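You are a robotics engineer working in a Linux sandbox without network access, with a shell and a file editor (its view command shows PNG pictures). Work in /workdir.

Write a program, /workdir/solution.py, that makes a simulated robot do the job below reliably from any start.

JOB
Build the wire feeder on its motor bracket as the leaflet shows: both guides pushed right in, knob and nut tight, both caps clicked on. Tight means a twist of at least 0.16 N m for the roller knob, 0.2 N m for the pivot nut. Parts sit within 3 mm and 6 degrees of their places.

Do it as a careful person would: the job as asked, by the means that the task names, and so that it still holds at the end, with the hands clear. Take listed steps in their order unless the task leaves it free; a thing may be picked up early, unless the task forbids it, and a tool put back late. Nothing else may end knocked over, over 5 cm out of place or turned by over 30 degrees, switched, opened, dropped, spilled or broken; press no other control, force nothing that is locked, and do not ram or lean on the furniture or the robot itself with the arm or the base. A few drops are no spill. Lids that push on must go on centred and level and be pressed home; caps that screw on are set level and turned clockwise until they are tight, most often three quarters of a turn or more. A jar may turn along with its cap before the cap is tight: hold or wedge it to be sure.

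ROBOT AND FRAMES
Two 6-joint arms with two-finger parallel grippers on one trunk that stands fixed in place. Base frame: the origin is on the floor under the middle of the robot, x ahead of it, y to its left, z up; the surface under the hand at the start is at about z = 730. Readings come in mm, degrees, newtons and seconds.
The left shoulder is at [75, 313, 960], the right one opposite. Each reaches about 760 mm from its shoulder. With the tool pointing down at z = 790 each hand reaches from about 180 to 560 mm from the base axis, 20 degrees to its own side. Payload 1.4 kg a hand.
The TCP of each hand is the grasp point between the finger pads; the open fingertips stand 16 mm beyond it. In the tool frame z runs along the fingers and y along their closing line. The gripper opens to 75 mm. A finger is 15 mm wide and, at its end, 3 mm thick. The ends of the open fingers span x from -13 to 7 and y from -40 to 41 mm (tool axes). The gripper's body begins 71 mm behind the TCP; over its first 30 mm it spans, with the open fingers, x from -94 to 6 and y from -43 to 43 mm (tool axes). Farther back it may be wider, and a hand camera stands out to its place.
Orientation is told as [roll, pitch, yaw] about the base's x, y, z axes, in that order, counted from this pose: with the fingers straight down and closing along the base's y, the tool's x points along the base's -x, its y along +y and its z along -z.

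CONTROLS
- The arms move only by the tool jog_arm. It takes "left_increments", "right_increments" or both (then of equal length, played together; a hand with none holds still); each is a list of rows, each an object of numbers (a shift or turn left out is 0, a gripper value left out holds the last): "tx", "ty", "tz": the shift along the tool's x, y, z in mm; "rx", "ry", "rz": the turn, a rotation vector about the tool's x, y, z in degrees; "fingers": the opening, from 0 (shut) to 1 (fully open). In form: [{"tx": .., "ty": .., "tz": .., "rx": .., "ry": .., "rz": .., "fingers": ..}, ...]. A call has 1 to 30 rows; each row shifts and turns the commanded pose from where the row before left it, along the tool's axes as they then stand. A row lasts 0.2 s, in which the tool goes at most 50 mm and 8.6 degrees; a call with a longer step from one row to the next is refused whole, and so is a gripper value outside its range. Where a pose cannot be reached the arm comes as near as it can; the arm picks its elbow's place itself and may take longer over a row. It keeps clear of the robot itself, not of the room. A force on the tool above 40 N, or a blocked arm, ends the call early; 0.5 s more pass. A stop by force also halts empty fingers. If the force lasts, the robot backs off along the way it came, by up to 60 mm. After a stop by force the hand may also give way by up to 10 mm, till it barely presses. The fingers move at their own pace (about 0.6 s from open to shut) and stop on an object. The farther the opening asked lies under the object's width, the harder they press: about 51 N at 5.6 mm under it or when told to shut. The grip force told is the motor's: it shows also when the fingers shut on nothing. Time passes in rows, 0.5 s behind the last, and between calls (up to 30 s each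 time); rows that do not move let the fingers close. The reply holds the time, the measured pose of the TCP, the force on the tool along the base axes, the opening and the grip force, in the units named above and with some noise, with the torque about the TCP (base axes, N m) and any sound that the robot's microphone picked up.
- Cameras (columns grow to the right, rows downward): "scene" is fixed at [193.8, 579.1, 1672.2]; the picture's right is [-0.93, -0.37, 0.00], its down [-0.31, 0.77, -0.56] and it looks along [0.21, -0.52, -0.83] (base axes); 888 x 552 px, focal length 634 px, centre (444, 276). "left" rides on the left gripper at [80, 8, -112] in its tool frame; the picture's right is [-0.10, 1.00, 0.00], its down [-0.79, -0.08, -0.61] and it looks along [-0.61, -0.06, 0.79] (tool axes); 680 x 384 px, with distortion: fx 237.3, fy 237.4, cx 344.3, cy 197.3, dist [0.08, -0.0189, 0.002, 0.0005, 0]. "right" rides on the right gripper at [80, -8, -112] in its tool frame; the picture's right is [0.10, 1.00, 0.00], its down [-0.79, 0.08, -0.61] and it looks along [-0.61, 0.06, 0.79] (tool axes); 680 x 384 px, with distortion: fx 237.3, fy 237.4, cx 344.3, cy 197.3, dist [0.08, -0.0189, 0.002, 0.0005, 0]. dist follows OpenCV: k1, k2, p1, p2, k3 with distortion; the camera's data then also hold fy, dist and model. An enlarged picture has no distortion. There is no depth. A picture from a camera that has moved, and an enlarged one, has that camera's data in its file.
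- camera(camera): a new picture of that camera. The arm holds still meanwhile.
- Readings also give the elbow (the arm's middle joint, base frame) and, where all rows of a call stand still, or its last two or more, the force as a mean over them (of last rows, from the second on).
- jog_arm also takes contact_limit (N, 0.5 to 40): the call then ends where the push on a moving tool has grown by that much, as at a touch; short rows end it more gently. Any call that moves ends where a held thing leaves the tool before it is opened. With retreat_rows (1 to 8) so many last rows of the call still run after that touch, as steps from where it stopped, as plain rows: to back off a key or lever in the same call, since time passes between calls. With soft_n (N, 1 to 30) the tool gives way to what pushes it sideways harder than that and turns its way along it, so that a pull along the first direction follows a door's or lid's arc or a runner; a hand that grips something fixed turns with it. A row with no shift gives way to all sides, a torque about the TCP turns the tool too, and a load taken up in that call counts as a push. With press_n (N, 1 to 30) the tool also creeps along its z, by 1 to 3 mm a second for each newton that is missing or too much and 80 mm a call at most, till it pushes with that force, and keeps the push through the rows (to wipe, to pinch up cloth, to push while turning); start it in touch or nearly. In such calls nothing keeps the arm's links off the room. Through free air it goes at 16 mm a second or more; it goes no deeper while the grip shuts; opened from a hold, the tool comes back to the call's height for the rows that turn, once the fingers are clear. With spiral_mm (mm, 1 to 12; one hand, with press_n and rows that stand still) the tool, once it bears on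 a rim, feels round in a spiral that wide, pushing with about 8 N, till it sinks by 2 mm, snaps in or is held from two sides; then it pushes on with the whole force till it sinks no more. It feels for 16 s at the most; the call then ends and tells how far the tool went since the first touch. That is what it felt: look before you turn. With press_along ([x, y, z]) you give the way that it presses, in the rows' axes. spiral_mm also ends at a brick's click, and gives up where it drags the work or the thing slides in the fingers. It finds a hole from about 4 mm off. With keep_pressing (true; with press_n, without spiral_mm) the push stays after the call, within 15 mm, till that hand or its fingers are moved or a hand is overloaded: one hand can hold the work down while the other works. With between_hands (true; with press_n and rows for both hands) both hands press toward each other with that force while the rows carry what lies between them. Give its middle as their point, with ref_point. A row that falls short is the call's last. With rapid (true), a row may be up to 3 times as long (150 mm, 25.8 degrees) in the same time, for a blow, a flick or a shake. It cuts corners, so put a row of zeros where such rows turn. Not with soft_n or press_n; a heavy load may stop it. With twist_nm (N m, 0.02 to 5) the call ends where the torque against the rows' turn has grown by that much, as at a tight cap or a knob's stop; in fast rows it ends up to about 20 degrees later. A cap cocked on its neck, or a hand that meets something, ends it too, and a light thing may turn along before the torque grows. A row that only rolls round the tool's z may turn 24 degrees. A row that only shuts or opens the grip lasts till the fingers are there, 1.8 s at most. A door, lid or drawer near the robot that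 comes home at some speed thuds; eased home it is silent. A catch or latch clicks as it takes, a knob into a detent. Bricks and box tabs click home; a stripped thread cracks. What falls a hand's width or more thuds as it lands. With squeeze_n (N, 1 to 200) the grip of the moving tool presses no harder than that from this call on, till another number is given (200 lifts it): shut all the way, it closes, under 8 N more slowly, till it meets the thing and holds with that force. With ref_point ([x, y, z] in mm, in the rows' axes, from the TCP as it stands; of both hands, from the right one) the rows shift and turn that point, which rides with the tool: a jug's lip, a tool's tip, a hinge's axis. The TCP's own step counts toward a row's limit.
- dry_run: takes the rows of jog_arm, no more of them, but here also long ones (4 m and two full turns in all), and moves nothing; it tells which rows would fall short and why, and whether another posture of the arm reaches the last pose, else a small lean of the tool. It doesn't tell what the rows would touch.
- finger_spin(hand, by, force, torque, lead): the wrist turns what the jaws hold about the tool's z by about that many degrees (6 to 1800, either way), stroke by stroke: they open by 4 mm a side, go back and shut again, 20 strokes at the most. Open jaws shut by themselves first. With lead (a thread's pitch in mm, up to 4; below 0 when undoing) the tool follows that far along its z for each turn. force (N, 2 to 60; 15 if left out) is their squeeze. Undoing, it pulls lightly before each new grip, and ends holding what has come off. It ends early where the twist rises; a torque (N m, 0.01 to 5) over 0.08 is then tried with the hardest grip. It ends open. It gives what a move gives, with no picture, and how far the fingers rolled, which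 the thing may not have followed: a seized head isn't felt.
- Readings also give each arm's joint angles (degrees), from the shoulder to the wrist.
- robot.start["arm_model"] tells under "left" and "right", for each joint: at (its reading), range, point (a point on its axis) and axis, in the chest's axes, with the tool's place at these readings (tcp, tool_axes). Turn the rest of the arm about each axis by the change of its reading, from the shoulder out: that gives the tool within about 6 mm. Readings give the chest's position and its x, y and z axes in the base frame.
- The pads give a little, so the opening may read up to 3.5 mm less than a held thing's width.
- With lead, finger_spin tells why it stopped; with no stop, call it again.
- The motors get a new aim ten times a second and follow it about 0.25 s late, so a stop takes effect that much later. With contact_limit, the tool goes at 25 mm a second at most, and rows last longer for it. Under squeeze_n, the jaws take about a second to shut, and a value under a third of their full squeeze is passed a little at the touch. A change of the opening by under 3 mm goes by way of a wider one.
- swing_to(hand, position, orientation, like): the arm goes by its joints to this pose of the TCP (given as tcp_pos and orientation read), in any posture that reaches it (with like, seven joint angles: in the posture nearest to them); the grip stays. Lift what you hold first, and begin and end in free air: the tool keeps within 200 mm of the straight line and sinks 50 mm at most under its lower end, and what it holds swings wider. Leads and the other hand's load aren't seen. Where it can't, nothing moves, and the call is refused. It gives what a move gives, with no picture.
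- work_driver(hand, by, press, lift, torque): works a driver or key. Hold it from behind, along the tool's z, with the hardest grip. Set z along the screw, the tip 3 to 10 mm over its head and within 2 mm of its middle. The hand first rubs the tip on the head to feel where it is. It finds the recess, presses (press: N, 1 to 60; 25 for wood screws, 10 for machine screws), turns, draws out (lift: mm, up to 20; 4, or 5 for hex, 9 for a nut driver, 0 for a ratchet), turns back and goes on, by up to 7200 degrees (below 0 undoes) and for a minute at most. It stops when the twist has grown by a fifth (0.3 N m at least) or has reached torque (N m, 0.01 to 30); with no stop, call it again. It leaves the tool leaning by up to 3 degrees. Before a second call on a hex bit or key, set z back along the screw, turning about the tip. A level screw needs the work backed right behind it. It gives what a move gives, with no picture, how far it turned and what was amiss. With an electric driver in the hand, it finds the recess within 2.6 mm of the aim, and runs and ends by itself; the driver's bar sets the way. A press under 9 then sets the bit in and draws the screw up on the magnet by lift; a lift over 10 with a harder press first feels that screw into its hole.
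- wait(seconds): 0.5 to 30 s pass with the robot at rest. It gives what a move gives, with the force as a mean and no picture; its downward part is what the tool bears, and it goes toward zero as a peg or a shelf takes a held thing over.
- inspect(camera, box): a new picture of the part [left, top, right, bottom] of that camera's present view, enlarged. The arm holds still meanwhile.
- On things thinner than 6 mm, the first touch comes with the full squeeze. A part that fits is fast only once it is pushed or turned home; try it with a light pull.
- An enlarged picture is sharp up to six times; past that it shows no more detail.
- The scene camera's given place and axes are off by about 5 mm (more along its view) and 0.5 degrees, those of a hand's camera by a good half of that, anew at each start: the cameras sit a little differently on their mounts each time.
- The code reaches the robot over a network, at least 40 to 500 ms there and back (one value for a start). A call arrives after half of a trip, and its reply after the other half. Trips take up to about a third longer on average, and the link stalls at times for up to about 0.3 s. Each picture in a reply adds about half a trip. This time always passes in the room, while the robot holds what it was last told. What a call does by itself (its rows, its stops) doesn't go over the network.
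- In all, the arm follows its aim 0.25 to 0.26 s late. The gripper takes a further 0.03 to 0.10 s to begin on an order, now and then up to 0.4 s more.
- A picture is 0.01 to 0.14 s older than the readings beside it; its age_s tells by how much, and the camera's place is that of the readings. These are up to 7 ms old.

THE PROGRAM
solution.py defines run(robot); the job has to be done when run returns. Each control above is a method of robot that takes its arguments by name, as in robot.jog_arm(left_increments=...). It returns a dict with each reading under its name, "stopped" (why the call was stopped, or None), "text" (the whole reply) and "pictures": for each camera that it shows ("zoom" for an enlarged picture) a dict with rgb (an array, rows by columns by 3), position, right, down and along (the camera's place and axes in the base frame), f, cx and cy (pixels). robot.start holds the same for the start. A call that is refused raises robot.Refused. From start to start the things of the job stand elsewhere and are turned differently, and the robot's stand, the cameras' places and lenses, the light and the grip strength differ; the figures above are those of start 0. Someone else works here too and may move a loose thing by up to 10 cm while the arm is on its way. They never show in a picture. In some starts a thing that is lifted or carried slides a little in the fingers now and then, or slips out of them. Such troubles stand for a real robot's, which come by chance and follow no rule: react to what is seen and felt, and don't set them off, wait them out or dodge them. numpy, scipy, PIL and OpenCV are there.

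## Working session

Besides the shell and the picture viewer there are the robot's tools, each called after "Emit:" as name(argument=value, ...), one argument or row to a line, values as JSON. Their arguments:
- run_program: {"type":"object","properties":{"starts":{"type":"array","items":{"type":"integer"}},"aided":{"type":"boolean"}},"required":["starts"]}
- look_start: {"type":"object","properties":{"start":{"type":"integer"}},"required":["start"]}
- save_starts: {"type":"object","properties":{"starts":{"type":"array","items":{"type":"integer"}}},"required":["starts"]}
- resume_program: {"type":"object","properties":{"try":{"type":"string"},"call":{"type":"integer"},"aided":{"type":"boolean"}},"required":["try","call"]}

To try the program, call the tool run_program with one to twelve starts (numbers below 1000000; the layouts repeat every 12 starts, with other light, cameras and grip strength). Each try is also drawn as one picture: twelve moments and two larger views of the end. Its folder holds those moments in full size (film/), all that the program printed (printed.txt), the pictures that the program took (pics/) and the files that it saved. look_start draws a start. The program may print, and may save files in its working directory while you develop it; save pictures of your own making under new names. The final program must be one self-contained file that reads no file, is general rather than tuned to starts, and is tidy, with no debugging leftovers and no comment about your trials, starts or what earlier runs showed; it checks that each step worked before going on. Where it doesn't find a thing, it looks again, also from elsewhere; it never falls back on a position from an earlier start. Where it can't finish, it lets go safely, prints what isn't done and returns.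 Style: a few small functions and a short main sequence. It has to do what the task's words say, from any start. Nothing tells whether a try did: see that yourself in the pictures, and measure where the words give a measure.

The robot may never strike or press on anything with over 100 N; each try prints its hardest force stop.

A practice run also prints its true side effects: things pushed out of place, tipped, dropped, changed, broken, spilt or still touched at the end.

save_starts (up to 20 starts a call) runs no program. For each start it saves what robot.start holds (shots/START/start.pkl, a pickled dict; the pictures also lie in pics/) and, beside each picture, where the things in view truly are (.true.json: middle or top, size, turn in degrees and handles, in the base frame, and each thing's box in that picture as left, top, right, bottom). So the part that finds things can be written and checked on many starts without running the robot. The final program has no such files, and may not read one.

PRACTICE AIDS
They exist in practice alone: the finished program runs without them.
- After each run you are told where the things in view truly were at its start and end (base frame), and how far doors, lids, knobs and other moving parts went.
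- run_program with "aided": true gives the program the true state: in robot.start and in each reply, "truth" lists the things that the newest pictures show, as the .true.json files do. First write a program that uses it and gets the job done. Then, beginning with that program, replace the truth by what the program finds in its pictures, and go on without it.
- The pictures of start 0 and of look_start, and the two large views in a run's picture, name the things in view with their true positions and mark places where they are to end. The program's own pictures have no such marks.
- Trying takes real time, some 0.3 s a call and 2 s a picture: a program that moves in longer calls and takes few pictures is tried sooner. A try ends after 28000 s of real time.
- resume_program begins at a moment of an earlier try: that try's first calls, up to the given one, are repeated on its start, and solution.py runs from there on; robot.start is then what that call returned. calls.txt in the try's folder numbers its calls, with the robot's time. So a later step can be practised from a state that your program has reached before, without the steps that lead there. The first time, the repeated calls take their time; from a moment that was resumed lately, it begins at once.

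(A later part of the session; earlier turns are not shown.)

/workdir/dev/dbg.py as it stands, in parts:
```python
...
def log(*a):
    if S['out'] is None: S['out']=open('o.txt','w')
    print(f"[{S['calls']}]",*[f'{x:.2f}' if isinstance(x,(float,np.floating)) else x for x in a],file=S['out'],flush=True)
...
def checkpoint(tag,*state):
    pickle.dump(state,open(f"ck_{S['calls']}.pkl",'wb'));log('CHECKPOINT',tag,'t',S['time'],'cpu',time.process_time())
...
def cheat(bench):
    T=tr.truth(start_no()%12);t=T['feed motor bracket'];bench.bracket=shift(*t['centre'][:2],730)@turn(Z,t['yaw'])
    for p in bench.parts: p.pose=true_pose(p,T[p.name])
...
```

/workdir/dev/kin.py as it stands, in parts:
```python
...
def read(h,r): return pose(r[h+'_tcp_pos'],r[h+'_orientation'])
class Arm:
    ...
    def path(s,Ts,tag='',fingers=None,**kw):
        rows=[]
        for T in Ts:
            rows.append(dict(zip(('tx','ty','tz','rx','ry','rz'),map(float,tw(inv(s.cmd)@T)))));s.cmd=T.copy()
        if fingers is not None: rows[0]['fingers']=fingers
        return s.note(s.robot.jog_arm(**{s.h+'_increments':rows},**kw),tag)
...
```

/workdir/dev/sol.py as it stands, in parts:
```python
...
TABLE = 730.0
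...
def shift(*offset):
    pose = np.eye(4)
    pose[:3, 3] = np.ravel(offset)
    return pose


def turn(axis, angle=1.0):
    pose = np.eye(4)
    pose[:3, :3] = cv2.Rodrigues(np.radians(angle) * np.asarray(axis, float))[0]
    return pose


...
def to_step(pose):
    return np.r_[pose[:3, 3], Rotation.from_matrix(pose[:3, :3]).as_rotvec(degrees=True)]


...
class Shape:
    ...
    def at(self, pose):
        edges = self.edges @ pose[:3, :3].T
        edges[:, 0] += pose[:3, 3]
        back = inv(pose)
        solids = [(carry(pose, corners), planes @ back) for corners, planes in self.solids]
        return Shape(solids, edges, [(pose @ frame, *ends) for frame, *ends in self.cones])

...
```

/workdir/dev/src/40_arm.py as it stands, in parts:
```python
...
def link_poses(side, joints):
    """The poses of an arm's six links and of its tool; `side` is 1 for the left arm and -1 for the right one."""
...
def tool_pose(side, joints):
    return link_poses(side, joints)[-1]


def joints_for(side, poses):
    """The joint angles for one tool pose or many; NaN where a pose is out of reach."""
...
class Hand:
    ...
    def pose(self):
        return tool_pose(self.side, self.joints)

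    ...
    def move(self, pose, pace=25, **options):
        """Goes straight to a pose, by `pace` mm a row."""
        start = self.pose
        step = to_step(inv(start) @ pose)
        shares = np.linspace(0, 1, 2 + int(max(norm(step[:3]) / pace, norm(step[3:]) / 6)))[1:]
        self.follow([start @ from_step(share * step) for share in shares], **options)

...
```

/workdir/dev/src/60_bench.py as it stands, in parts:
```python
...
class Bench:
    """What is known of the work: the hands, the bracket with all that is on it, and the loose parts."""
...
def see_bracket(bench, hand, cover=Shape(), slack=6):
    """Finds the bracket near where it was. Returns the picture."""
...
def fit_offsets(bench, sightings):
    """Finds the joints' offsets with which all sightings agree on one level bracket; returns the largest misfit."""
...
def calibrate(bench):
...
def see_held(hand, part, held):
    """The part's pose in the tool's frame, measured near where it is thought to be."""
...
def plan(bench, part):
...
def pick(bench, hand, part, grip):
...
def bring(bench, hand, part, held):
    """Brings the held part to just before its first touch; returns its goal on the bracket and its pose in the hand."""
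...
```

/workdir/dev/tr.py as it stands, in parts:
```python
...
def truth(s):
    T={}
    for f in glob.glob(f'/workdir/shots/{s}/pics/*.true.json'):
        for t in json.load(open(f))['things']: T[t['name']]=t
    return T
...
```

```bash
cd /workdir; cat dev/src/40_arm.py dev/src/50_plan.py dev/src/60_bench.py; cat dev/dbg.py; cat solution.py; cat dev/build.py dev/src/build.py
```

```text
# ---------------------------------------------------------------------------------------------- the arms

DOWN = np.diag([-1.0, 1, -1, 1])
WRIST_TO_TCP = np.array([44, 0, 166.3])
JOINT_AXES = np.array([Z, Y, Y, Y, X, Z])
JOINT_RANGES = np.array([[-100, 100], [-60, 115], [22, 172], [-88, 88], [-88, 88], [-118, 118]])
JOINT_STIFFNESS = np.radians([80, 80, 80, 20, 10, 5])


def link_poses(side, joints):
    """The poses of an arm's six links and of its tool; `side` is 1 for the left arm and -1 for the right one."""
    steps = (60, 300 * side, 960), (20, 0, 0), (0, 0, 264), (245, 0, 60), (0, 0, -74), (0, 0, 0)
    poses = [HERE]
    for step, axis, angle in zip(steps, JOINT_AXES, joints - [0, 0, 90, 90, 0, 0]):
        poses.append(poses[-1] @ shift(step) @ turn(axis, angle))
    return poses[1:] + [poses[-1] @ DOWN @ shift(WRIST_TO_TCP)]


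def tool_pose(side, joints):
    return link_poses(side, joints)[-1]


def joints_for(side, poses):
    """The joint angles for one tool pose or many; NaN where a pose is out of reach."""
    wrist = poses[..., :3, 3] - poses[..., :3, :3] @ WRIST_TO_TCP - [60, 300 * side, 960]
    heading = np.arctan2(wrist[..., 1], wrist[..., 0])
    cos, sin = np.cos(heading)[..., None], np.sin(heading)[..., None]
    axes = poses[..., :3, :3] * [-1, 1, -1]
    ahead, aside = cos * axes[..., 0, :] + sin * axes[..., 1, :], cos * axes[..., 1, :] - sin * axes[..., 0, :]
    pitch = np.arctan2(ahead[..., 2], axes[..., 2, 2])
    out = np.hypot(wrist[..., 0], wrist[..., 1]) - 20 + 74 * np.sin(pitch)
    up = wrist[..., 2] + 74 * np.cos(pitch)
    upper, fore = 264, np.hypot(245, 60)
    with np.errstate(invalid='ignore'):
        bend = np.arccos((out ** 2 + up ** 2 - upper ** 2 - fore ** 2) / (2 * upper * fore))
    shoulder = np.arctan2(out, up) - np.arctan2(fore * np.sin(bend), upper + fore * np.cos(bend))
    elbow = bend + np.arctan2(60, 245)
    lean, roll = np.arcsin(np.clip(-aside[..., 2], -1, 1)), np.arctan2(aside[..., 0], aside[..., 1])
    return np.degrees(np.stack([heading, shoulder, elbow, pitch - shoulder - elbow + np.pi, lean, roll], -1))


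def camera_pose(data):
    pose = shift(data['position'])
    pose[:3, :3] = Rotation.from_matrix(np.transpose([data['right'], data['down'], data['along']])).as_matrix()
    return pose


class Hand:
    """An arm with its gripper and camera. Its poses and joints are the readings, corrected by `offsets`."""

    def __init__(self, robot, name):
        self.robot, self.name, self.side = robot, name, 1 if name == 'left' else -1
        self.offsets = np.zeros(6)
        self.friction = np.array([0.28, 0.9, 0.5, 0.5, 0.4, 0.4])
        self.lens = robot.start['pictures'][name]
        self.note(robot.start)
        self.ordered = self.motors
        self.mount = inv(self.pose) @ camera_pose(self.lens)

    def note(self, reply):
        told = {key: reply[f'{self.name}_{key}'] for key in ('tcp_pos', 'orientation', 'gripper_width')}
        axes = Rotation.from_euler('xyz', told['orientation'], degrees=True).as_rotvec(degrees=True)
        self.motors = joints_for(self.side, shift(told['tcp_pos']) @ turn(axes) @ DOWN)
        self.opening, self.reply = told['gripper_width'], reply

    @property
    def joints(self):
        return self.motors + self.offsets

    @property
    def pose(self):
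        return tool_pose(self.side, self.joints)

    def leeway(self, poses):
        """How many degrees the joints have to spare at these tool poses; below zero out of reach."""
        motors = joints_for(self.side, poses) - self.offsets
        return np.nan_to_num(np.minimum(motors - JOINT_RANGES[:, 0], JOINT_RANGES[:, 1] - motors).min(-1), nan=-90)

    def send(self, orders, **options):
        """Leads the motors' aim through these joint angles, in as many rows as that takes."""
        aims = [self.ordered]
        for order in orders:
            step = to_step(inv(tool_pose(self.side, aims[-1])) @ tool_pose(self.side, order))
            aims += list(np.linspace(aims[-1], order, 2 + int(max(norm(step[:3]) / 46, norm(step[3:]) / 8.2)))[1:])
        for first in range(0, len(aims) - 1, 30):
            batch = aims[first:first + 31]
            steps = [to_step(inv(a) @ b) for a, b in itertools.pairwise(tool_pose(self.side, aim) for aim in batch)]
            rows = [dict(zip(('tx', 'ty', 'tz', 'rx', 'ry', 'rz'), step.tolist())) for step in steps]
            self.ordered = batch[-1]
            self.jog(rows, **options)

    def jog(self, rows, **options):
        self.note(self.robot.jog_arm(**{f'{self.name}_increments': rows}, **options))
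        if self.reply['stopped']:
            self.ordered = self.motors
            raise Trouble(self.reply['stopped'])

    def drive(self, path, force=(0, 0, 0), **options):
        """Follows a path of joint angles, aiming ahead by what the joints' friction and the wanted force take."""
        start, links = self.joints, link_poses(self.side, path[-1])
        levers = [np.cross(link[:3, :3] @ axis, links[-1][:3, 3] - link[:3, 3]) for link, axis in zip(links, JOINT_AXES)]
        ways = np.clip(np.diff([start, *path], axis=0) * len(path) / 0.1, -1, 1)
        self.send(path - self.offsets + ways * self.friction + np.dot(levers, force) / 1000 / JOINT_STIFFNESS, **options)

    def follow(self, poses, **options):
        poses = np.array(poses)
        if self.leeway(poses).min() < -2:
            raise Trouble(f'the {self.name} hand cannot reach that far')
        self.drive(joints_for(self.side, poses), **options)

    def move(self, pose, pace=25, **options):
        """Goes straight to a pose, by `pace` mm a row."""
        start = self.pose
        step = to_step(inv(start) @ pose)
        shares = np.linspace(0, 1, 2 + int(max(norm(step[:3]) / pace, norm(step[3:]) / 6)))[1:]
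        self.follow([start @ from_step(share * step) for share in shares], **options)

    def raised(self, pose, height):
        """A pose above this one with the whole hand over `height`, drawn in as far as the arm's reach demands."""
        pose = shift(0, 0, max(0, height - carry(pose, HAND_POINTS)[:, 2].min())) @ pose
        inward = unit(([60, 300 * self.side, 0] - pose[:3, 3]) * [1, 1, 0])
        options = [shift(pose[:3, 3] + back * inward) @ turn(np.cross(Z, inward), lean) @ shift(-pose[:3, 3]) @ pose
                   for back in (0, 20, 40, 80) for lean in (0, 4, 8, 14, 22, 32, 45)]
        return options[np.argmax(self.leeway(np.array(options)) > 0)]

    def travel(self, pose, height=TABLE + 125):
        """Goes to a pose by way of the given height: straight up, across by the joints, and straight down."""
        up, down = self.raised(self.pose, height), self.raised(pose, height)
        ends = joints_for(self.side, np.array([self.pose, up, down, pose]))
        across = np.linspace(ends[1], ends[2], 2 + int(norm(ends[2] - ends[1]) / 8))
        across = [self.raised(tool_pose(self.side, joints), height - 5) for joints in across]
        rise, descent = ([low @ from_step(share * to_step(inv(low) @ high)) for share in (0.08, 0.3, 0.65)]
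                         if norm(high - low) > 5 else [] for low, high in ((self.pose, up), (pose, down)))
        poses = np.array(rise + across + descent[::-1])
        self.follow([*poses[self.leeway(poses) > -2], pose])

    def open_to(self, width):
        self.jog([{'fingers': float(np.clip(width / 75, 0, 1))}])

    def snap(self, points, margin):
        """A picture that shows these points and `margin` mm round them, as large as it can."""
        camera, lens = self.pose @ self.mount, self.lens
        seen = carry(inv(camera), points)
        seen = np.vstack([seen + margin * side for side in (X, -X, Y, -Y)])
        rays = np.clip(seen / np.maximum(seen[:, 2:], 1), [-1.3, -0.8, 1], [1.3, 0.8, 1])
        matrix = np.array([[lens['f'], 0, lens['cx']], [0, lens['fy'], lens['cy']], [0, 0, 1]])
        pixels = cv2.projectPoints(rays, np.zeros(3), np.zeros(3), matrix, np.array(lens['dist']))[0][:, 0]
        whole = np.array(lens['rgb'].shape[1::-1])
        half = whole / 2 * np.clip(np.max(np.ptp(pixels, axis=0) / whole), 1 / 6, 1)
        middle = np.clip((pixels.min(0) + pixels.max(0)) / 2, half, whole - half)
        reply = self.robot.inspect(camera=self.name, box=[*(middle - half).tolist(), *(middle + half).tolist()])
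        return Picture(reply['pictures']['zoom'], camera, fingers_shape(self.opening).at(self.pose))


def finger_points(opening, section, spacing):
    """Points over both faces of both fingers, between one cross-section and the next."""
    low, high = finger_sections(opening)[section:section + 2]
    rows = np.linspace(low, high, 1 + int(abs(high[0, 2] - low[0, 2]) / spacing))
    points = np.vstack([np.linspace(row[:2], row[2:], 2 + int(np.ptp(row[:, 0]) / spacing)).reshape(-1, 3) for row in rows])
    return np.vstack([points, points * [1, -1, 1]])


BODY_POINTS = np.vstack([finger_points(45, 1, 19), list(itertools.product((-94, -44, 6), (-45, 0, 45), (-71, -100))),
                         list(itertools.product((74, 102), (-22, 22), (-108, -134)))])
HAND_POINTS = np.vstack([BODY_POINTS, [(0, -40, 16), (0, 40, 16)]])
# ---------------------------------------------------------------------------------------------- choosing grips

SPINS = np.arange(0, 360, 15)
TILTS = np.arange(-180, 180, 7.5)


def grips(part):
    """Tool poses in the part's frame, by spin about its z, tilt about the closing line and place of the pads.

    Also returns what each tilt and place costs: the shorter the line that the pads hold, the more.
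    """
    places = [(point, depth) for point in np.linspace(*part.grip, 7)[1:-1] for depth in (11, 13)]
    poses = np.array([[shift(point) @ turn(Y, tilt) @ DOWN @ shift(0, 0, -depth) for point, depth in places]
                      for tilt in TILTS])
    x, _, z, _ = np.moveaxis(inv(poses) @ np.c_[np.linspace(*part.grip, 20), np.ones(20)].T, -2, 0)
    held = np.clip(np.minimum(np.minimum(16 - z, 6 - x), (x - z + 21) * 0.7) / 4, 0, 1).mean(-1)
    return np.array([turn(Z, spin) for spin in SPINS])[:, None, None] @ poses, 1.5 / (held + 0.01)


def reach_costs(hand, tools, opening, obstacles, floor):
    """What it costs to have the tool at each of these poses; infinite where it is out of reach or hits something."""
    costs = np.full(tools.shape[:-2], np.inf)
    able = (tools[..., 2, 2] < -0.55) & (np.abs(tools[..., 2, 1]) < 0.3)
    able[able] = hand.leeway(tools[able]) > 4
    tools = tools[able]
    total = (np.degrees(np.arccos(-tools[:, 2, 2].clip(-1, 1))) / 25) ** 2 + (tools[:, 2, 1] / 0.15) ** 2
    total += 15 / hand.leeway(tools)
    for points, least, ample in ((finger_points(opening, 0, 5), 0.7, 5), (BODY_POINTS, 3, 15)):
        points = points @ tools[:, :3, :3].transpose(0, 2, 1) + tools[:, None, :3, 3]
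        gap = obstacles.distance(points, ample).min(1)
        above = points[..., 2].min(1) - floor
        total += np.where(np.minimum(gap, above) < least, np.inf, 6 * (1 - gap / ample) ** 2)
        total += np.maximum(2.5 - above / least, 0)
    costs[able] = total
    return costs
# ---------------------------------------------------------------------------------------------- the bench

PLATE = np.array([(x, y, z) for x in (-55, 55) for y in (-58, 58) for z in (66, 85)], float)


class Bench:
    """What is known of the work: the hands, the bracket with all that is on it, and the loose parts."""

    def __init__(self, robot):
        self.hands = [Hand(robot, 'left'), Hand(robot, 'right')]
        self.parts, self.mounted = leaflet(), []
        self.bare_bracket, self.bracket = bracket_shape(), None

    def assembly(self):
        return self.bare_bracket + joined(part.shape.plain().at(part.seat) for part in self.mounted)

    def obstacles(self, but=None):
        loose = [part.shape.plain().at(part.pose) for part in self.parts if part.pose is not None and part is not but]
        return joined([self.assembly().plain().at(self.bracket), *loose])

    def make_way_for(self, hand):
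        for other in self.hands:
            if other is not hand:
                park(other)


def park(hand):
    place = shift(230, 440 * hand.side, 960) @ turn(Z, 40 * hand.side) @ DOWN
    if norm(hand.pose[:3, 3] - place[:3, 3]) > 30:
        hand.travel(place)


def calibrate_mount(hand):
    """Finds where the camera sits on the hand, from how it sees the open fingers."""
    edges = finger_edges(hand.opening)
    picture = hand.snap(carry(hand.pose, edges.edges[:, 0]), 5)
    picture.cover = Shape()
    guesses = [hand.pose @ shift(x, 0, -x) for x in (0, -3, 3)]
    tool, quality = best_fit(edges, guesses, picture, 10, (6, 6, 6, 0.001, 0.001, 0.001))
    log('mount', hand.name, to_step(inv(hand.pose) @ tool), quality)
    if quality > 0.4:
        hand.mount = inv(tool) @ picture.camera


def see_bracket(bench, hand, cover=Shape(), slack=6):
    """Finds the bracket near where it was. Returns the picture."""
    shape = bench.assembly()
    picture = hand.snap(carry(bench.bracket, PLATE), slack)
    pose, quality = best_fit(shape, [bench.bracket], picture, slack, (9, 9, 9, 3, 3, 3), cover, grain=1)
    log('bracket', hand.name, to_step(inv(bench.bracket) @ pose), quality)
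    if quality < 0.3:
        raise Trouble('the bracket is not where it was')
    bench.bracket = pose
    return picture


def bracket_views(hand, bracket, count):
    """Tool poses from which the camera sees the bracket, in postures as unlike each other as can be."""
    top = carry(bracket, 70 * Z)
    heading = np.degrees(np.arctan2(top[1] - 300 * hand.side, top[0] - 60))
    poses = np.array([shift(top) @ turn(Z, heading) @ turn(Y, -lean) @ turn(X, aside) @ turn(Z, roll) @ DOWN @ shift(back)
                      for lean in (0, 15, -15, 30) for aside in (0, -15, 15) for roll in (0, -80, 80)
                      for back in ((-20, 0, -95), (90, 0, -110))])
    poses = poses[(hand.leeway(poses) > 8) & [carry(pose, HAND_POINTS)[:, 2].min() > TABLE + 125 for pose in poses]]
    joints, chosen = joints_for(hand.side, poses) * [2, 2, 1, 1, 2, 1], [0]
    while len(chosen) < count:
        chosen.append(norm(joints[:, None] - joints[chosen], axis=2).min(1).argmax())
    return poses[[0] + sorted(chosen[1:], key=lambda k: joints[k, 5])]


def fit_offsets(bench, sightings):
    """Finds the joints' offsets with which all sightings agree on one level bracket; returns the largest misfit."""
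    def level(place):
        return shift(place[0], place[1], TABLE) @ turn(Z, place[2])

    def misfits(values):
        offsets = dict(zip(bench.hands, values[3:].reshape(2, 6)))
        gaps = [to_step(inv(level(values) @ shift(70 * Z)) @ tool_pose(hand.side, motors + offsets[hand]) @ seen @ shift(70 * Z))
                for hand, motors, seen in sightings]
        return np.r_[np.ravel(np.array(gaps) * [1, 1, 1, 3, 3, 3]), values[3:] / 3]

    heading = np.degrees(np.arctan2(bench.bracket[1, 0], bench.bracket[0, 0]))
    found = least_squares(misfits, np.r_[bench.bracket[:2, 3], heading, np.zeros(12)], loss='soft_l1', f_scale=2)
    bench.bracket = level(found.x)
    for hand, offsets in zip(bench.hands, found.x[3:].reshape(2, 6)):
        hand.offsets = offsets
    log('offsets', found.x, found.fun[:-12].reshape(-1, 6).std(0))
    return np.abs(found.fun[:-12]).max()


def calibrate(bench):
    sightings = []
    for hand in bench.hands:
        bench.make_way_for(hand)
        for view in bracket_views(hand, bench.bracket, 6):
            first = all(other is not hand for other, *_ in sightings)
            hand.travel(hand.raised(view, TABLE + 165) if first else view)
            if first:
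                calibrate_mount(hand)
            see_bracket(bench, hand, slack=45 if first else 20)
            sightings.append((hand, hand.motors, inv(hand.pose) @ bench.bracket))
            fit_offsets(bench, sightings)


def spun_level(part, pose, across=None):
    """A round part's pose, spun so that its y comes nearest to `across` (level if that is not given)."""
    if not part.round:
        return pose
    x, y, _ = (np.cross(Z, pose[:3, 2]) if across is None else across) @ pose[:3, :3]
    return pose @ turn(Z, np.degrees(np.arctan2(-x, y)))


def see_loose(bench, hand, part, slack):
    picture = hand.snap(carry(part.pose, part.shape.corners()), slack + 3)
    doubt = (5, 5, 5, 5, 5, 0.001 if part.round else 5)
    pose, quality = best_fit(part.shape, [shift(c)@turn(Z,a)@shift(-c)@part.pose for c in [carry(part.pose,part.shape.corners()).mean(0)] for a in (0,10,-10,20,-20,180)], picture, slack, doubt, bench.obstacles(but=part))
    log('loose', part.name, pose[:3, 3], pose[:3, 2], 'moved', pose[:3, 3] - part.pose[:3, 3], quality)
    if quality < 0.3:
        raise Trouble(f'the {part.name} is not where it was')
    part.pose = pose


def see_held(hand, part, held):
    """The part's pose in the tool's frame, measured near where it is thought to be."""
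    picture = hand.snap(carry(hand.pose @ held, part.shape.corners()), 6)
    doubt = (4, 0.5, 4, 0.5, 5, 0.001 if part.round else 5)
    guesses = [hand.pose @ shift(11 * Z) @ turn(Y, tilt) @ shift(-11 * Z) @ held for tilt in (0, -8, 8)]
    pose, quality = best_fit(part.shape, guesses, picture, 4, doubt)
    log('held', part.name, (inv(hand.pose) @ pose)[:3, 3], to_step(inv(hand.pose @ held) @ pose), quality)
    if quality < 0.2:
        raise Trouble(f'the {part.name} is not to be seen between the fingers')
    return inv(hand.pose) @ pose


def seats(part):
    """The seat, and the same turned over for a part that fits either way up."""
    return [part.seat, part.seat @ shift(part.height * Z) @ turn(X, 180)][:2 if part.height else 1]


def seat_costs(bench, hand, part, tools):
    obstacles = bench.assembly().at(bench.bracket)
    lift = shift(bench.bracket[:3, :3] @ part.seat[:3, 2] * (part.travel + 12) + 10 * Z)
    costs = []
    for seat in seats(part):
        poses = bench.bracket @ seat @ tools
        costs.append(np.where(hand.leeway(lift @ poses) > 2, reach_costs(hand, poses, part.width + 5, obstacles, TABLE), np.inf))
    return np.array(costs)


def plan(bench, part):
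    tools, holds = grips(part)
    best = np.inf,
    floor = carry(part.pose, part.shape.corners())[:, 2].min()
    pose = spun_level(part, part.pose)
    for hand in bench.hands:
        here = reach_costs(hand, pose @ tools, part.width + 14, bench.obstacles(but=part), floor) + holds
        there = seat_costs(bench, hand, part, tools).min(0)
        total = here + (there.min(0) if part.round else there + np.where(SPINS % 180, np.inf, 0)[:, None, None])
        if total.min() < best[0]:
            k = np.unravel_index(total.argmin(), total.shape)
            best = total.min(), hand, inv(part.pose) @ pose @ tools[k], k
    log('plan', part.name, best[0], best[1].name, SPINS[best[3][0]], TILTS[best[3][1]], best[3][2])
    return best[1:3]


def pick(bench, hand, part, grip):
    bench.make_way_for(hand)
    hand.open_to(part.width + 14)
    hand.travel(hand.raised(part.pose @ grip, TABLE + 60))
    see_loose(bench, hand, part, 15)
    hand.move(shift(20 * Z) @ part.pose @ grip)
    see_loose(bench, hand, part, 5)
    hand.move(part.pose @ grip, pace=8)
    log('at grip', to_step(inv(part.pose @ grip) @ hand.pose))
    held = inv(hand.pose) @ part.pose
    hand.open_to(0)
    log('closed', hand.opening, hand.reply[hand.name + '_gripper_force'])
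    if not -4 < hand.opening - part.width < 2:
        raise Trouble(f'the fingers missed the {part.name}')
    hand.move(shift(30 * Z) @ hand.pose)
    held = spun_level(part, aimed(shift(0, -held[1, 3], 0) @ held, Z, held[:3, 2] * [1, 0, 1]), Y)
    return see_held(hand, part, held)


def bring(bench, hand, part, held):
    """Brings the held part to just before its first touch; returns its goal on the bracket and its pose in the hand."""
    spins = np.array([turn(Z, spin) for spin in (range(0, 360, 5) if part.round else [0])])
    costs = seat_costs(bench, hand, part, spins @ inv(held))
    way_up, spin = np.unravel_index(costs.argmin(), costs.shape)
    goal, out = seats(part)[way_up] @ spins[spin], part.seat[:3, 2]
    log('bring', costs.min(), spin * 5)
    hand.travel(bench.bracket @ shift((part.travel + 10) * out) @ goal @ inv(held))
    for k in range(6):
        see_bracket(bench, hand, part.shape.at(hand.pose @ held))
        held = see_held(hand, part, held)
        off = to_step(inv(bench.bracket @ goal) @ hand.pose @ held)
        log('off', off, 'q', hand.motors)
        if k and norm(off[:2]) < 0.7:
            break
        hand.move(bench.bracket @ shift((part.travel + 3) * out) @ goal @ inv(held), pace=5)
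    return goal, held
"""dev harness: logging, overlays, checkpoints"""
import os;os.environ["OPENBLAS_NUM_THREADS"]="1"
import sys,pickle,time,glob,json,importlib.util,shutil
import numpy as np,cv2
cv2.setNumThreads(1)
np.set_printoptions(precision=2,suppress=True,linewidth=200)
import sol
from sol import *
import tr
S=dict(calls=0,time=0,out=None)
def log(*a):
    if S['out'] is None: S['out']=open('o.txt','w')
    print(f"[{S['calls']}]",*[f'{x:.2f}' if isinstance(x,(float,np.floating)) else x for x in a],file=S['out'],flush=True)
sol.log=log
class Rob:
    def __init__(s,r): s.r=r;s.start=r.start;s.Refused=r.Refused
    def __getattr__(s,n):
        if n.startswith('_') or n=='r': raise AttributeError(n)
        def f(**k):
            S['calls']+=1;r=getattr(s.r,n)(**k);S['time']=r.get('time',S['time']);return r
        return f
    def __getstate__(s): return {}
def draw(pic,shape,pose,cover=Shape(),k=1,im=None,col=(0,255,0)):
    if im is None: im=cv2.resize(pic.rgb.astype(np.uint8),None,fx=k,fy=k,interpolation=cv2.INTER_CUBIC)
    C=inv(pic.camera)
    for u in (visible_edges(shape,C@pose,pic,(cover+pic.cover).at(C))[1]+.5)*k-.5:
        cv2.circle(im,tuple(np.round(u*16).astype(int)),8,col,-1,cv2.LINE_AA,4)
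    return im
def spy():
    orig=sol.best_fit;os.makedirs('fit',exist_ok=True)
    def best_fit(shape,guesses,picture,slack,doubt,cover=Shape(),**k):
        T,q=orig(shape,guesses,picture,slack,doubt,cover,**k)
        n=f"fit/{S['calls']:04d}"
        while os.path.exists(n+'.jpg'): n+='x'
        im=draw(picture,shape,T,cover);cv2.putText(im,f'{q:.2f}',(5,35),0,.6,(255,255,0),1);cv2.imwrite(n+'.jpg',im[...,::-1])
        pickle.dump(dict(guesses=np.array(guesses)[:12],camera=picture.camera,slack=slack,doubt=doubt,k=k,T=T,q=q,cover=(cover+picture.cover).plain()),open(n+'.pkl','wb'))
        return T,q
    sol.best_fit=best_fit
    jog=sol.Hand.jog;J=open('jog.txt','w')
    def j(s,rows,**o):
        a=s.motors
        try: return jog(s,rows,**o)
        finally: print(json.dumps([S['calls'],s.name,S['time'],len(rows),*[np.round(x,3).tolist() for x in(a,s.ordered,s.motors)],s.opening,s.reply[s.name+'_force'],s.reply[s.name+'_torque'],extra(s.reply)]),file=J,flush=True)
    sol.Hand.jog=j
def extra(r): return [l for l in r['text'].split('\n') if not l.startswith(('time','left','right','chest'))]
def start_no(): return int(os.getcwd().split('start')[-1].split('_')[0])
def checkpoint(tag,*state):
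    pickle.dump(state,open(f"ck_{S['calls']}.pkl",'wb'));log('CHECKPOINT',tag,'t',S['time'],'cpu',time.process_time())
def restore(robot,run,call):
    state=pickle.load(open(f'/workdir/runs/{run}/ck_{call}.pkl','rb'));S['calls']=call
    for h in state[0].hands: h.robot=robot;h.note(robot.start)
    return state
def true_pose(part,t):
    W=shift(t['centre'])@turn(Z,t['yaw']);c=part.shape.corners();c=(c.max(0)+c.min(0))/2
    if 'guide' in part.name: return W@turn(Z,0 if 'outlet' in part.name else 180)@turn(Y,-84)@shift(-c)
    if part.name=='tension lever': return W@turn(Z,90)@turn(Y,-4)@shift(-c)
    return W@shift(-c)
def cheat(bench):
    T=tr.truth(start_no()%12);t=T['feed motor bracket'];bench.bracket=shift(*t['centre'][:2],730)@turn(Z,t['yaw'])
    for p in bench.parts: p.pose=true_pose(p,T[p.name])
def guarded(f):
    def run(robot):
        import traceback
        spy()
        try: f(Rob(robot))
        except Exception: log(traceback.format_exc()[-1500:])
        log('END t',S['time'],'cpu',time.process_time())
    return run
import sys; sys.path.insert(0,'/workdir/dev')
from dbg import *
@guarded
def run(robot):
    b=Bench(robot);cheat(b);out=[];B0=b.bracket.copy()
    def keep(tag,h,p): p.rgb=p.rgb.astype(np.uint8);out.append((tag,h.name,p))
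    h=b.hands[0];b.make_way_for(h);h.travel(shift(340,80,950)@turn(Y,-15)@DOWN)
    keep('first',h,h.snap(np.array([(x,y,780) for x in(280,600) for y in(-220,200)]),0))
    calibrate(b)
    for h in b.hands[::-1]:
        b.make_way_for(h)
        for x,lean,x0,x1 in((230,0,150,350),(380,5,320,520),(490,18,480,690)):
            h.travel(shift(x,240*h.side,945)@turn(Y,-lean)@DOWN)
            for y0,y1 in((-50,270),(230,550)):
                keep('tile',h,h.snap(np.array([(a,y*h.side,740) for a in(x0,x1) for y in(y0,y1)]),0))
            for p in b.parts:
                c=carry(p.pose,p.shape.corners());m=c.mean(0)
                if x0<m[0]<x1 and m[1]*h.side>-50: keep(p.name,h,h.snap(c,15))
    pickle.dump((b.bracket,B0,out),open('survey.pkl','wb'))
import glob,sys
src='\n\n'.join(open(f).read().rstrip('\n')+'\n' for f in sorted(glob.glob('/workdir/dev/src/*.py')))
open('/workdir/dev/sol.py','w').write(src)cat: dev/src/build.py: No such file or directory
```

```bash
cd /workdir; cat dev/tr.py; ls runs; ls start0/pics; cat dev/c3.py
```

```text
import json,glob,pickle
names=['feed motor bracket','inlet guide','outlet guide','drive roller','roller knob','pressure arm','pivot nut','pressure bearing','bearing cap','tension lever','lever cap']
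def truth(s):
    T={}
    for f in glob.glob(f'/workdir/shots/{s}/pics/*.true.json'):
        for t in json.load(open(f))['things']: T[t['name']]=t
    return T
if __name__=='__main__':
  for n in names:
    print(n)
    for s in range(12):
        t=truth(s).get(n)
        if t: print('  ',s,t['centre'],t['yaw'],t['tilt'],t['foot_top_z'])
  for s in range(12):
    d=pickle.load(open(f'/workdir/shots/{s}/start.pkl','rb'))
    print(s,d['left_tcp_pos'],d['right_tcp_pos'],d['chest position'],d['pictures']['scene']['position'],d['pictures']['scene']['f'],d['pictures']['left']['f'],d['pictures']['left']['cx'],d['pictures']['left']['dist'][:2])
002_start9
003_start9
005_start0
005_start1
005_start2
006_start1
007_start2
007_start3
008_start2
008_start3
008_start6
009_start2
009_start3
009_start6
010_start7
011_start2
011_start6
011_start9
012_start2
012_start6
013_start12
013_start13
013_start14
013_start15
013_start16
013_start17
013_start18
013_start19
013_start20
013_start21
013_start22
013_start23
000_left.json
000_left.png
000_right.json
000_right.png
000_scene.json
000_scene.png
from c2 import *
D=[]
for s in range(12,24):
    o,M=sightings(f'../runs/013_start{s}');t=tr.truth(s%12)['feed motor bracket'];B=shift(*t['centre'][:2],800)@turn(Z,t['yaw'])
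    for h in o:
        side=1 if h=='left' else -1;G=[grav(side,q) for q,_,_ in o[h]]
        def f(x,g=np.zeros(21)):
            R=[]
            for (q,T,lag),gr in zip(o[h],G):
                F=link_poses(side,q+x[:6]+g[:6]*gr+g[6:12]*np.clip(lag/.25,-1,1)+g[15:21]*np.tanh(gr/.05))
                d=x[12:15]+sum(F[k][:3,:3]@x[16+3*k:19+3*k] for k in range(5))
                R.append(to_step(inv(B@turn(Z,x[15]))@shift(d)@F[-1]@shift(g[12:15])@M[h]@from_step(x[6:12])@inv(M[h])@T@shift(70*Z))*[1,1,1,3,3,3])
            return np.ravel(R)
        r=least_squares(lambda x:np.r_[f(np.r_[x[:6],np.zeros(6),x[6:],np.zeros(16)]),x[:6]/3],np.zeros(9));x0=np.r_[r.x[:6],np.zeros(25)];f0=f(x0)
        A=np.array([(f(x0+e*1e-3)-f0)/1e-3 for e in np.eye(31)]).T;Gm=np.array([(f(x0,e*1e-3)-f0)/1e-3 for e in np.eye(21)]).T
        D.append((A,Gm,f0-A@x0))
for k in range(-1,5):
  for gg in ([1e-4]*21,[1]*21):
    sg=np.array([1,1,1,3,3,3]+[.5]*3+[.3]*3+[.4]*4+[1e-3]*15);sg[slice(12,15) if k<0 else slice(16+3*k,19+3*k)]=10
    H=np.diag(.25/np.square(gg));b=np.zeros(21);P=[]
    for A,G,y in D:
        K=inv(A.T@A+np.diag(.25/np.square(sg)))@A.T;R=np.eye(len(y))-A@K;H+=G.T@R@G;b-=G.T@R@y;P.append((K,R))
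    g=np.linalg.solve(H,b);res=np.array([R@(y+G@g) for (A,G,y),(K,R) in zip(D,P)]);Xs=np.array([-K@(y+G@g) for (A,G,y),(K,R) in zip(D,P)])
    t=Xs[:,sg==10];c=np.linalg.lstsq(Xs[:,3:5],t,rcond=None)[0]
    print(k,res.reshape(-1,6).std(0),'sd',Xs.std(0)[:6],t.std(0),'coef',c.ravel(),'left',(t-Xs[:,3:5]@c).std(0))
    if gg[0]==1 and k in(2,3): print('   g',g)
```

View /workdir/start0/pics/000_scene.png

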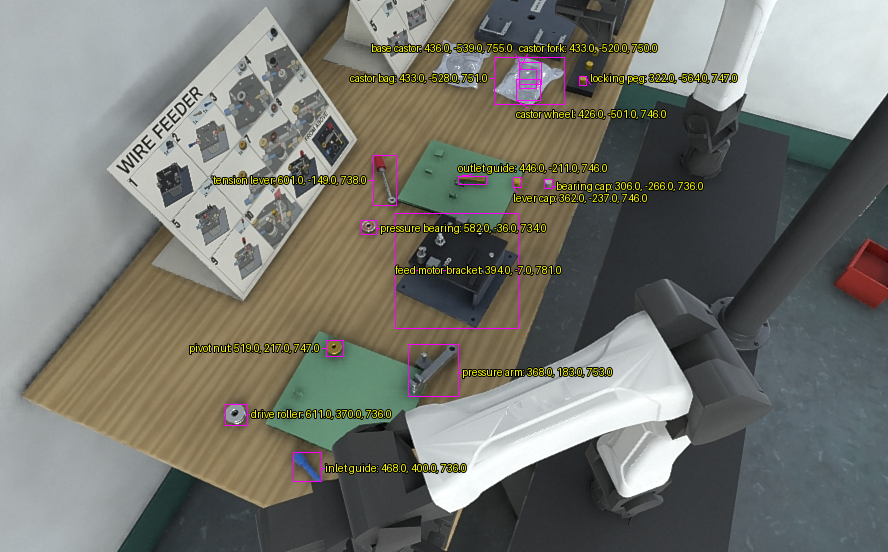

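```bash
cd /workdir/dev; python3 - <<'E'
import re
p='src/40_arm.py';s=open(p).read()
s=s.replace('''def link_poses(side, joints):
    """The poses of an arm's six links and of its tool; `side` is 1 for the left arm and -1 for the right one."""
    steps = (60, 300 * side, 960), (20''','''def link_poses(root, joints):
    """The poses of the six links and the tool of the arm that stands at `root`."""
    steps = root, (20''')
s=s.replace('def tool_pose(side, joints):\n    return link_poses(side, joints)','def tool_pose(root, joints):\n    return link_poses(root, joints)')
s=s.replace('def joints_for(side, poses)','def joints_for(root, poses)').replace('- [60, 300 * side, 960]','- root')
s=s.replace('''        self.offsets = np.zeros(6)
''','''        self.root = self.told_root = np.array([60.0, 300 * self.side, 960])
        self.offsets = np.zeros(6)
''')
s=s.replace("self.motors = joints_for(self.side,","self.motors = joints_for(self.told_root,")
s=s.replace("inv(tool_pose(self.side, aims[-1])) @ tool_pose(self.side, order)","inv(tool_pose(self.told_root, aims[-1])) @ tool_pose(self.told_root, order)")
s=s.replace("tool_pose(self.side, aim)","tool_pose(self.told_root, aim)")
s=s.replace("(self.side, ","(self.root, ").replace("[60, 300 * self.side, 0] - pose","self.root - pose")
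open(p,'w').write(s)
p='src/60_bench.py';s=open(p).read()
s=s.replace("joints_for(hand.side,","joints_for(hand.root,")
a=s.index('def fit_offsets');b=s.index('def calibrate(')
s=s[:a]+'''def fit_offsets(bench, sightings):
    """Finds the arms' offsets with which all sightings agree on one level bracket, and the tips stay near their readings."""
    def level(place):
        return shift(place[0], place[1], TABLE) @ turn(Z, place[2])

    def misfits(values):
        errors = dict(zip(bench.hands, values[3:].reshape(2, 9)))
        gaps = [error / [15, 8, 6, 1, 1, 1, 4, 3, 4] for error in errors.values()]
        for hand, motors, seen in sightings:
            tool = tool_pose(hand.told_root + errors[hand][:3], motors + errors[hand][3:])
            gaps.append(to_step(inv(level(values) @ shift(70 * Z)) @ tool @ seen @ shift(70 * Z)) * [1, 1, 1, 3, 3, 3])
            gaps.append((tool - tool_pose(hand.told_root, motors))[:3, 3] / 25)
        return np.concatenate(gaps)

    heading = np.degrees(np.arctan2(bench.bracket[1, 0], bench.bracket[0, 0]))
    found = least_squares(misfits, np.r_[bench.bracket[:2, 3], heading, np.zeros(18)], loss='soft_l1', f_scale=2)
    bench.bracket = level(found.x)
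    for hand, error in zip(bench.hands, found.x[3:].reshape(2, 9)):
        hand.root, hand.offsets = hand.told_root + error[:3], error[3:]
    log('offsets', found.x, found.fun[18:].reshape(-1, 9)[:, :6].std(0))


'''+s[b:]
open(p,'w').write(s)
E
python3 build.py; python3 - <<'E'
import sys;sys.path.insert(0,'/workdir/dev')
import tr
for s in (1,2,3,6):
    T=tr.truth(s);print(s,[(n,T[n]['centre'],T[n]['yaw'],T[n]['tilt']) for n in tr.names])
E
cat > /workdir/solution.py <<'E'
import sys; sys.path.insert(0,'/workdir/dev')
from dbg import *
@guarded
def run(robot):
    b=Bench(robot);cheat(b);log(b.bracket[:3,3]);calibrate(b);checkpoint('cal',b)
    p=b.parts[2];h,g=plan(b,p);held=pick(b,h,p,g);checkpoint('picked',b,h,held)
    goal,held=bring(b,h,p,held);checkpoint('brought',b,h,held,goal)
    h.move(b.bracket@goal@inv(held),pace=3,force=-6*Z)
    log('off',to_step(inv(b.bracket@goal)@h.pose@held))
    see_bracket(b,h,p.shape.at(h.pose@held));held=see_held(h,p,held)
    log('off',to_step(inv(b.bracket@goal)@h.pose@held));checkpoint('pushed',b,h,held,goal)
E
```

```text
1 [('feed motor bracket', [463.0, -117.0, 781.0], -87.0, 0), ('inlet guide', [487.0, 124.0, 746.0], -164.0, 7), ('outlet guide', [456.0, -394.0, 746.0], 127.0, 12), ('drive roller', [236.0, -65.0, 736.0], -176.0, 0), ('roller knob', [303.0, -70.0, 738.0], 81.0, 0), ('pressure arm', [366.0, 235.0, 754.0], -159.0, 0), ('pivot nut', [493.0, 12.0, 737.0], -4.0, 0), ('pressure bearing', [295.0, -183.0, 734.0], -86.0, 0), ('bearing cap', [257.0, -464.0, 736.0], -141.0, 0), ('tension lever', [285.0, -379.0, 738.0], 5.0, 12), ('lever cap', [369.0, -481.0, 736.0], -7.0, 0)]
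2 [('feed motor bracket', [404.0, -28.0, 781.0], -102.0, 0), ('inlet guide', [566.0, 283.0, 736.0], -154.0, 12), ('outlet guide', [383.0, -188.0, 736.0], -143.0, 6), ('drive roller', [572.0, 2.0, 736.0], -159.0, 0), ('roller knob', [337.0, 140.0, 748.0], -90.0, 0), ('pressure arm', [222.0, 230.0, 744.0], -31.0, 0), ('pivot nut', [440.0, 120.0, 747.0], 38.0, 0), ('pressure bearing', [286.0, -161.0, 734.0], 139.0, 0), ('bearing cap', [258.0, -306.0, 746.0], -8.0, 0), ('tension lever', [249.0, -405.0, 738.0], -161.0, 12), ('lever cap', [356.0, -337.0, 746.0], 100.0, 0)]
3 [('feed motor bracket', [415.0, -29.0, 781.0], 42.0, 0), ('inlet guide', [560.0, 261.0, 736.0], 112.0, 43), ('outlet guide', [449.0, -187.0, 746.0], 99.0, 12), ('drive roller', [242.0, 78.0, 736.0], -37.0, 0), ('roller knob', [263.0, 225.0, 738.0], 164.0, 0), ('pressure arm', [340.0, 337.0, 744.0], 3.0, 0), ('pivot nut', [542.0, 119.0, 737.0], 112.0, 0), ('pressure bearing', [239.0, -50.0, 734.0], 109.0, 0), ('bearing cap', [272.0, -321.0, 736.0], 140.0, 0), ('tension lever', [281.0, -234.0, 742.0], 143.0, 4), ('lever cap', [393.0, -374.0, 736.0], -60.0, 0)]
6 [('feed motor bracket', [422.0, -55.0, 781.0], -45.0, 0), ('inlet guide', [515.0, 224.0, 746.0], 109.0, 6), ('outlet guide', [422.0, -286.0, 746.0], 177.0, 6), ('drive roller', [542.0, 298.0, 736.0], 126.0, 0), ('roller knob', [374.0, 107.0, 748.0], -13.0, 0), ('pressure arm', [318.0, 245.0, 744.0], -128.0, 0), ('pivot nut', [549.0, 168.0, 747.0], -165.0, 0), ('pressure bearing', [537.0, -262.0, 744.0], -88.0, 0), ('bearing cap', [299.0, -346.0, 736.0], 138.0, 0), ('tension lever', [563.0, -206.0, 738.0], 80.0, 12), ('lever cap', [485.0, -461.0, 736.0], -177.0, 0)]
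```

Emit:
run_program(
  starts=[2,6],
)

```text
start 2: the program ran to its end; ended at 93 s after 55 calls; force stops 0; side effects: wf drive is still touched; picture: runs/014_start2/film.png
truly, at the start (base frame, mm): feed motor bracket middle [404.0, -28.0, 781.0], turned -102.0 degrees; drive roller middle [572.0, 2.0, 736.0], turned -159.0 degrees; inlet guide middle [566.0, 283.0, 736.0], turned -154.0 degrees; outlet guide middle [383.0, -188.0, 736.0], turned -143.0 degrees; pressure arm middle [222.0, 230.0, 744.0], turned -31.0 degrees; pressure bearing middle [286.0, -161.0, 734.0], turned 139.0 degrees; tension lever middle [249.0, -405.0, 738.0], turned -161.0 degrees; roller knob middle [337.0, 140.0, 748.0], turned -90.0 degrees; pivot nut middle [440.0, 120.0, 747.0], turned 38.0 degrees; bearing cap middle [258.0, -306.0, 746.0], turned -8.0 degrees; lever cap middle [356.0, -337.0, 746.0], turned 100.0 degrees; roller parts board middle [410.0, 180.0, 742.0], turned -90.0 degrees; lever parts board middle [359.0, -324.0, 742.0], turned -82.0 degrees
truly, at the end (base frame, mm): feed motor bracket middle [404.0, -28.0, 781.0], turned -102.0 degrees; drive roller middle [367.0, -22.0, 819.0], turned -137.0 degrees; inlet guide middle [566.0, 283.0, 736.0], turned -154.0 degrees; outlet guide middle [383.0, -188.0, 736.0], turned -143.0 degrees; pressure arm middle [222.0, 230.0, 744.0], turned -31.0 degrees; pressure bearing middle [286.0, -161.0, 734.0], turned 139.0 degrees; tension lever middle [249.0, -405.0, 738.0], turned -161.0 degrees; roller knob middle [337.0, 140.0, 748.0], turned -90.0 degrees; pivot nut middle [440.0, 120.0, 747.0], turned 38.0 degrees; bearing cap middle [258.0, -306.0, 746.0], turned -8.0 degrees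; lever cap middle [356.0, -337.0, 746.0], turned 100.0 degrees; roller parts board middle [410.0, 180.0, 742.0], turned -90.0 degrees; lever parts board middle [359.0, -324.0, 742.0], turned -82.0 degrees; wire feeder leaflet middle [736.0, -87.0, 863.0], turned -85.0 degrees
truly, parts that move: castor wheel turns from 0 (shut) to 360 (open) degrees: -0.1 at the start, -0.1 to -0.1 on the way, -0.1 at the end; castor fork turns from 0 (shut) to 360 (open) degrees: -1.6 at the start, -1.6 to -1.6 on the way, -1.6 at the end

start 6: the program ran to its end; ended at 98 s after 57 calls; force stops 0; side effects: wf drive is still touched; picture: runs/014_start6/film.png
truly, at the start (base frame, mm): feed motor bracket middle [422.0, -55.0, 781.0], turned -45.0 degrees; drive roller middle [542.0, 298.0, 736.0], turned 126.0 degrees; inlet guide middle [515.0, 224.0, 746.0], turned 109.0 degrees; outlet guide middle [422.0, -286.0, 746.0], turned 177.0 degrees; pressure arm middle [318.0, 245.0, 744.0], turned -128.0 degrees; pressure bearing middle [537.0, -262.0, 744.0], turned -88.0 degrees; tension lever middle [563.0, -206.0, 738.0], turned 80.0 degrees; roller knob middle [374.0, 107.0, 748.0], turned -13.0 degrees; pivot nut middle [549.0, 168.0, 747.0], turned -165.0 degrees; bearing cap middle [299.0, -346.0, 736.0], turned 138.0 degrees; lever cap middle [485.0, -461.0, 736.0], turned -177.0 degrees; roller parts board middle [466.0, 166.0, 742.0], turned -89.0 degrees; locking peg middle [322.0, -664.0, 747.0], turned -90.0 degrees; castor wheel middle [425.0, -601.0, 746.0], turned to -0.1 degrees (shut 0.0, open 360.0); castor bag middle [433.0, -628.0, 751.0]; castor fork middle [433.0, -620.0, 750.0], turned to -1.6 degrees (shut 0.0, open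 360.0)
truly, at the end (base frame, mm): feed motor bracket middle [422.0, -55.0, 781.0], turned -45.0 degrees; drive roller middle [396.0, -78.0, 819.0], turned 101.0 degrees; inlet guide middle [515.0, 224.0, 746.0], turned 109.0 degrees; outlet guide middle [422.0, -286.0, 746.0], turned 177.0 degrees; pressure arm middle [318.0, 245.0, 744.0], turned -128.0 degrees; pressure bearing middle [537.0, -262.0, 744.0], turned -88.0 degrees; tension lever middle [563.0, -206.0, 738.0], turned 80.0 degrees; roller knob middle [374.0, 107.0, 748.0], turned -13.0 degrees; pivot nut middle [549.0, 168.0, 747.0], turned -165.0 degrees; bearing cap middle [299.0, -346.0, 736.0], turned 138.0 degrees; lever cap middle [485.0, -461.0, 736.0], turned -177.0 degrees; lever parts board middle [460.0, -300.0, 742.0], turned -90.0 degrees; roller parts board middle [466.0, 166.0, 742.0], turned -89.0 degrees; castor wheel middle [425.0, -601.0, 746.0], turned to -0.1 degrees (shut 0.0, open 360.0); castor fork middle [433.0, -620.0, 750.0], turned to -1.6 degrees (shut 0.0, open 360.0); castor bag middle [433.0, -628.0, 751.0]
truly, parts that move: castor wheel turns from 0 (shut) to 360 (open) degrees: -0.1 at the start, -0.1 to -0.1 on the way, -0.1 at the end; castor fork turns from 0 (shut) to 360 (open) degrees: -1.6 at the start, -1.6 to -1.6 on the way, -1.6 at the end
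```

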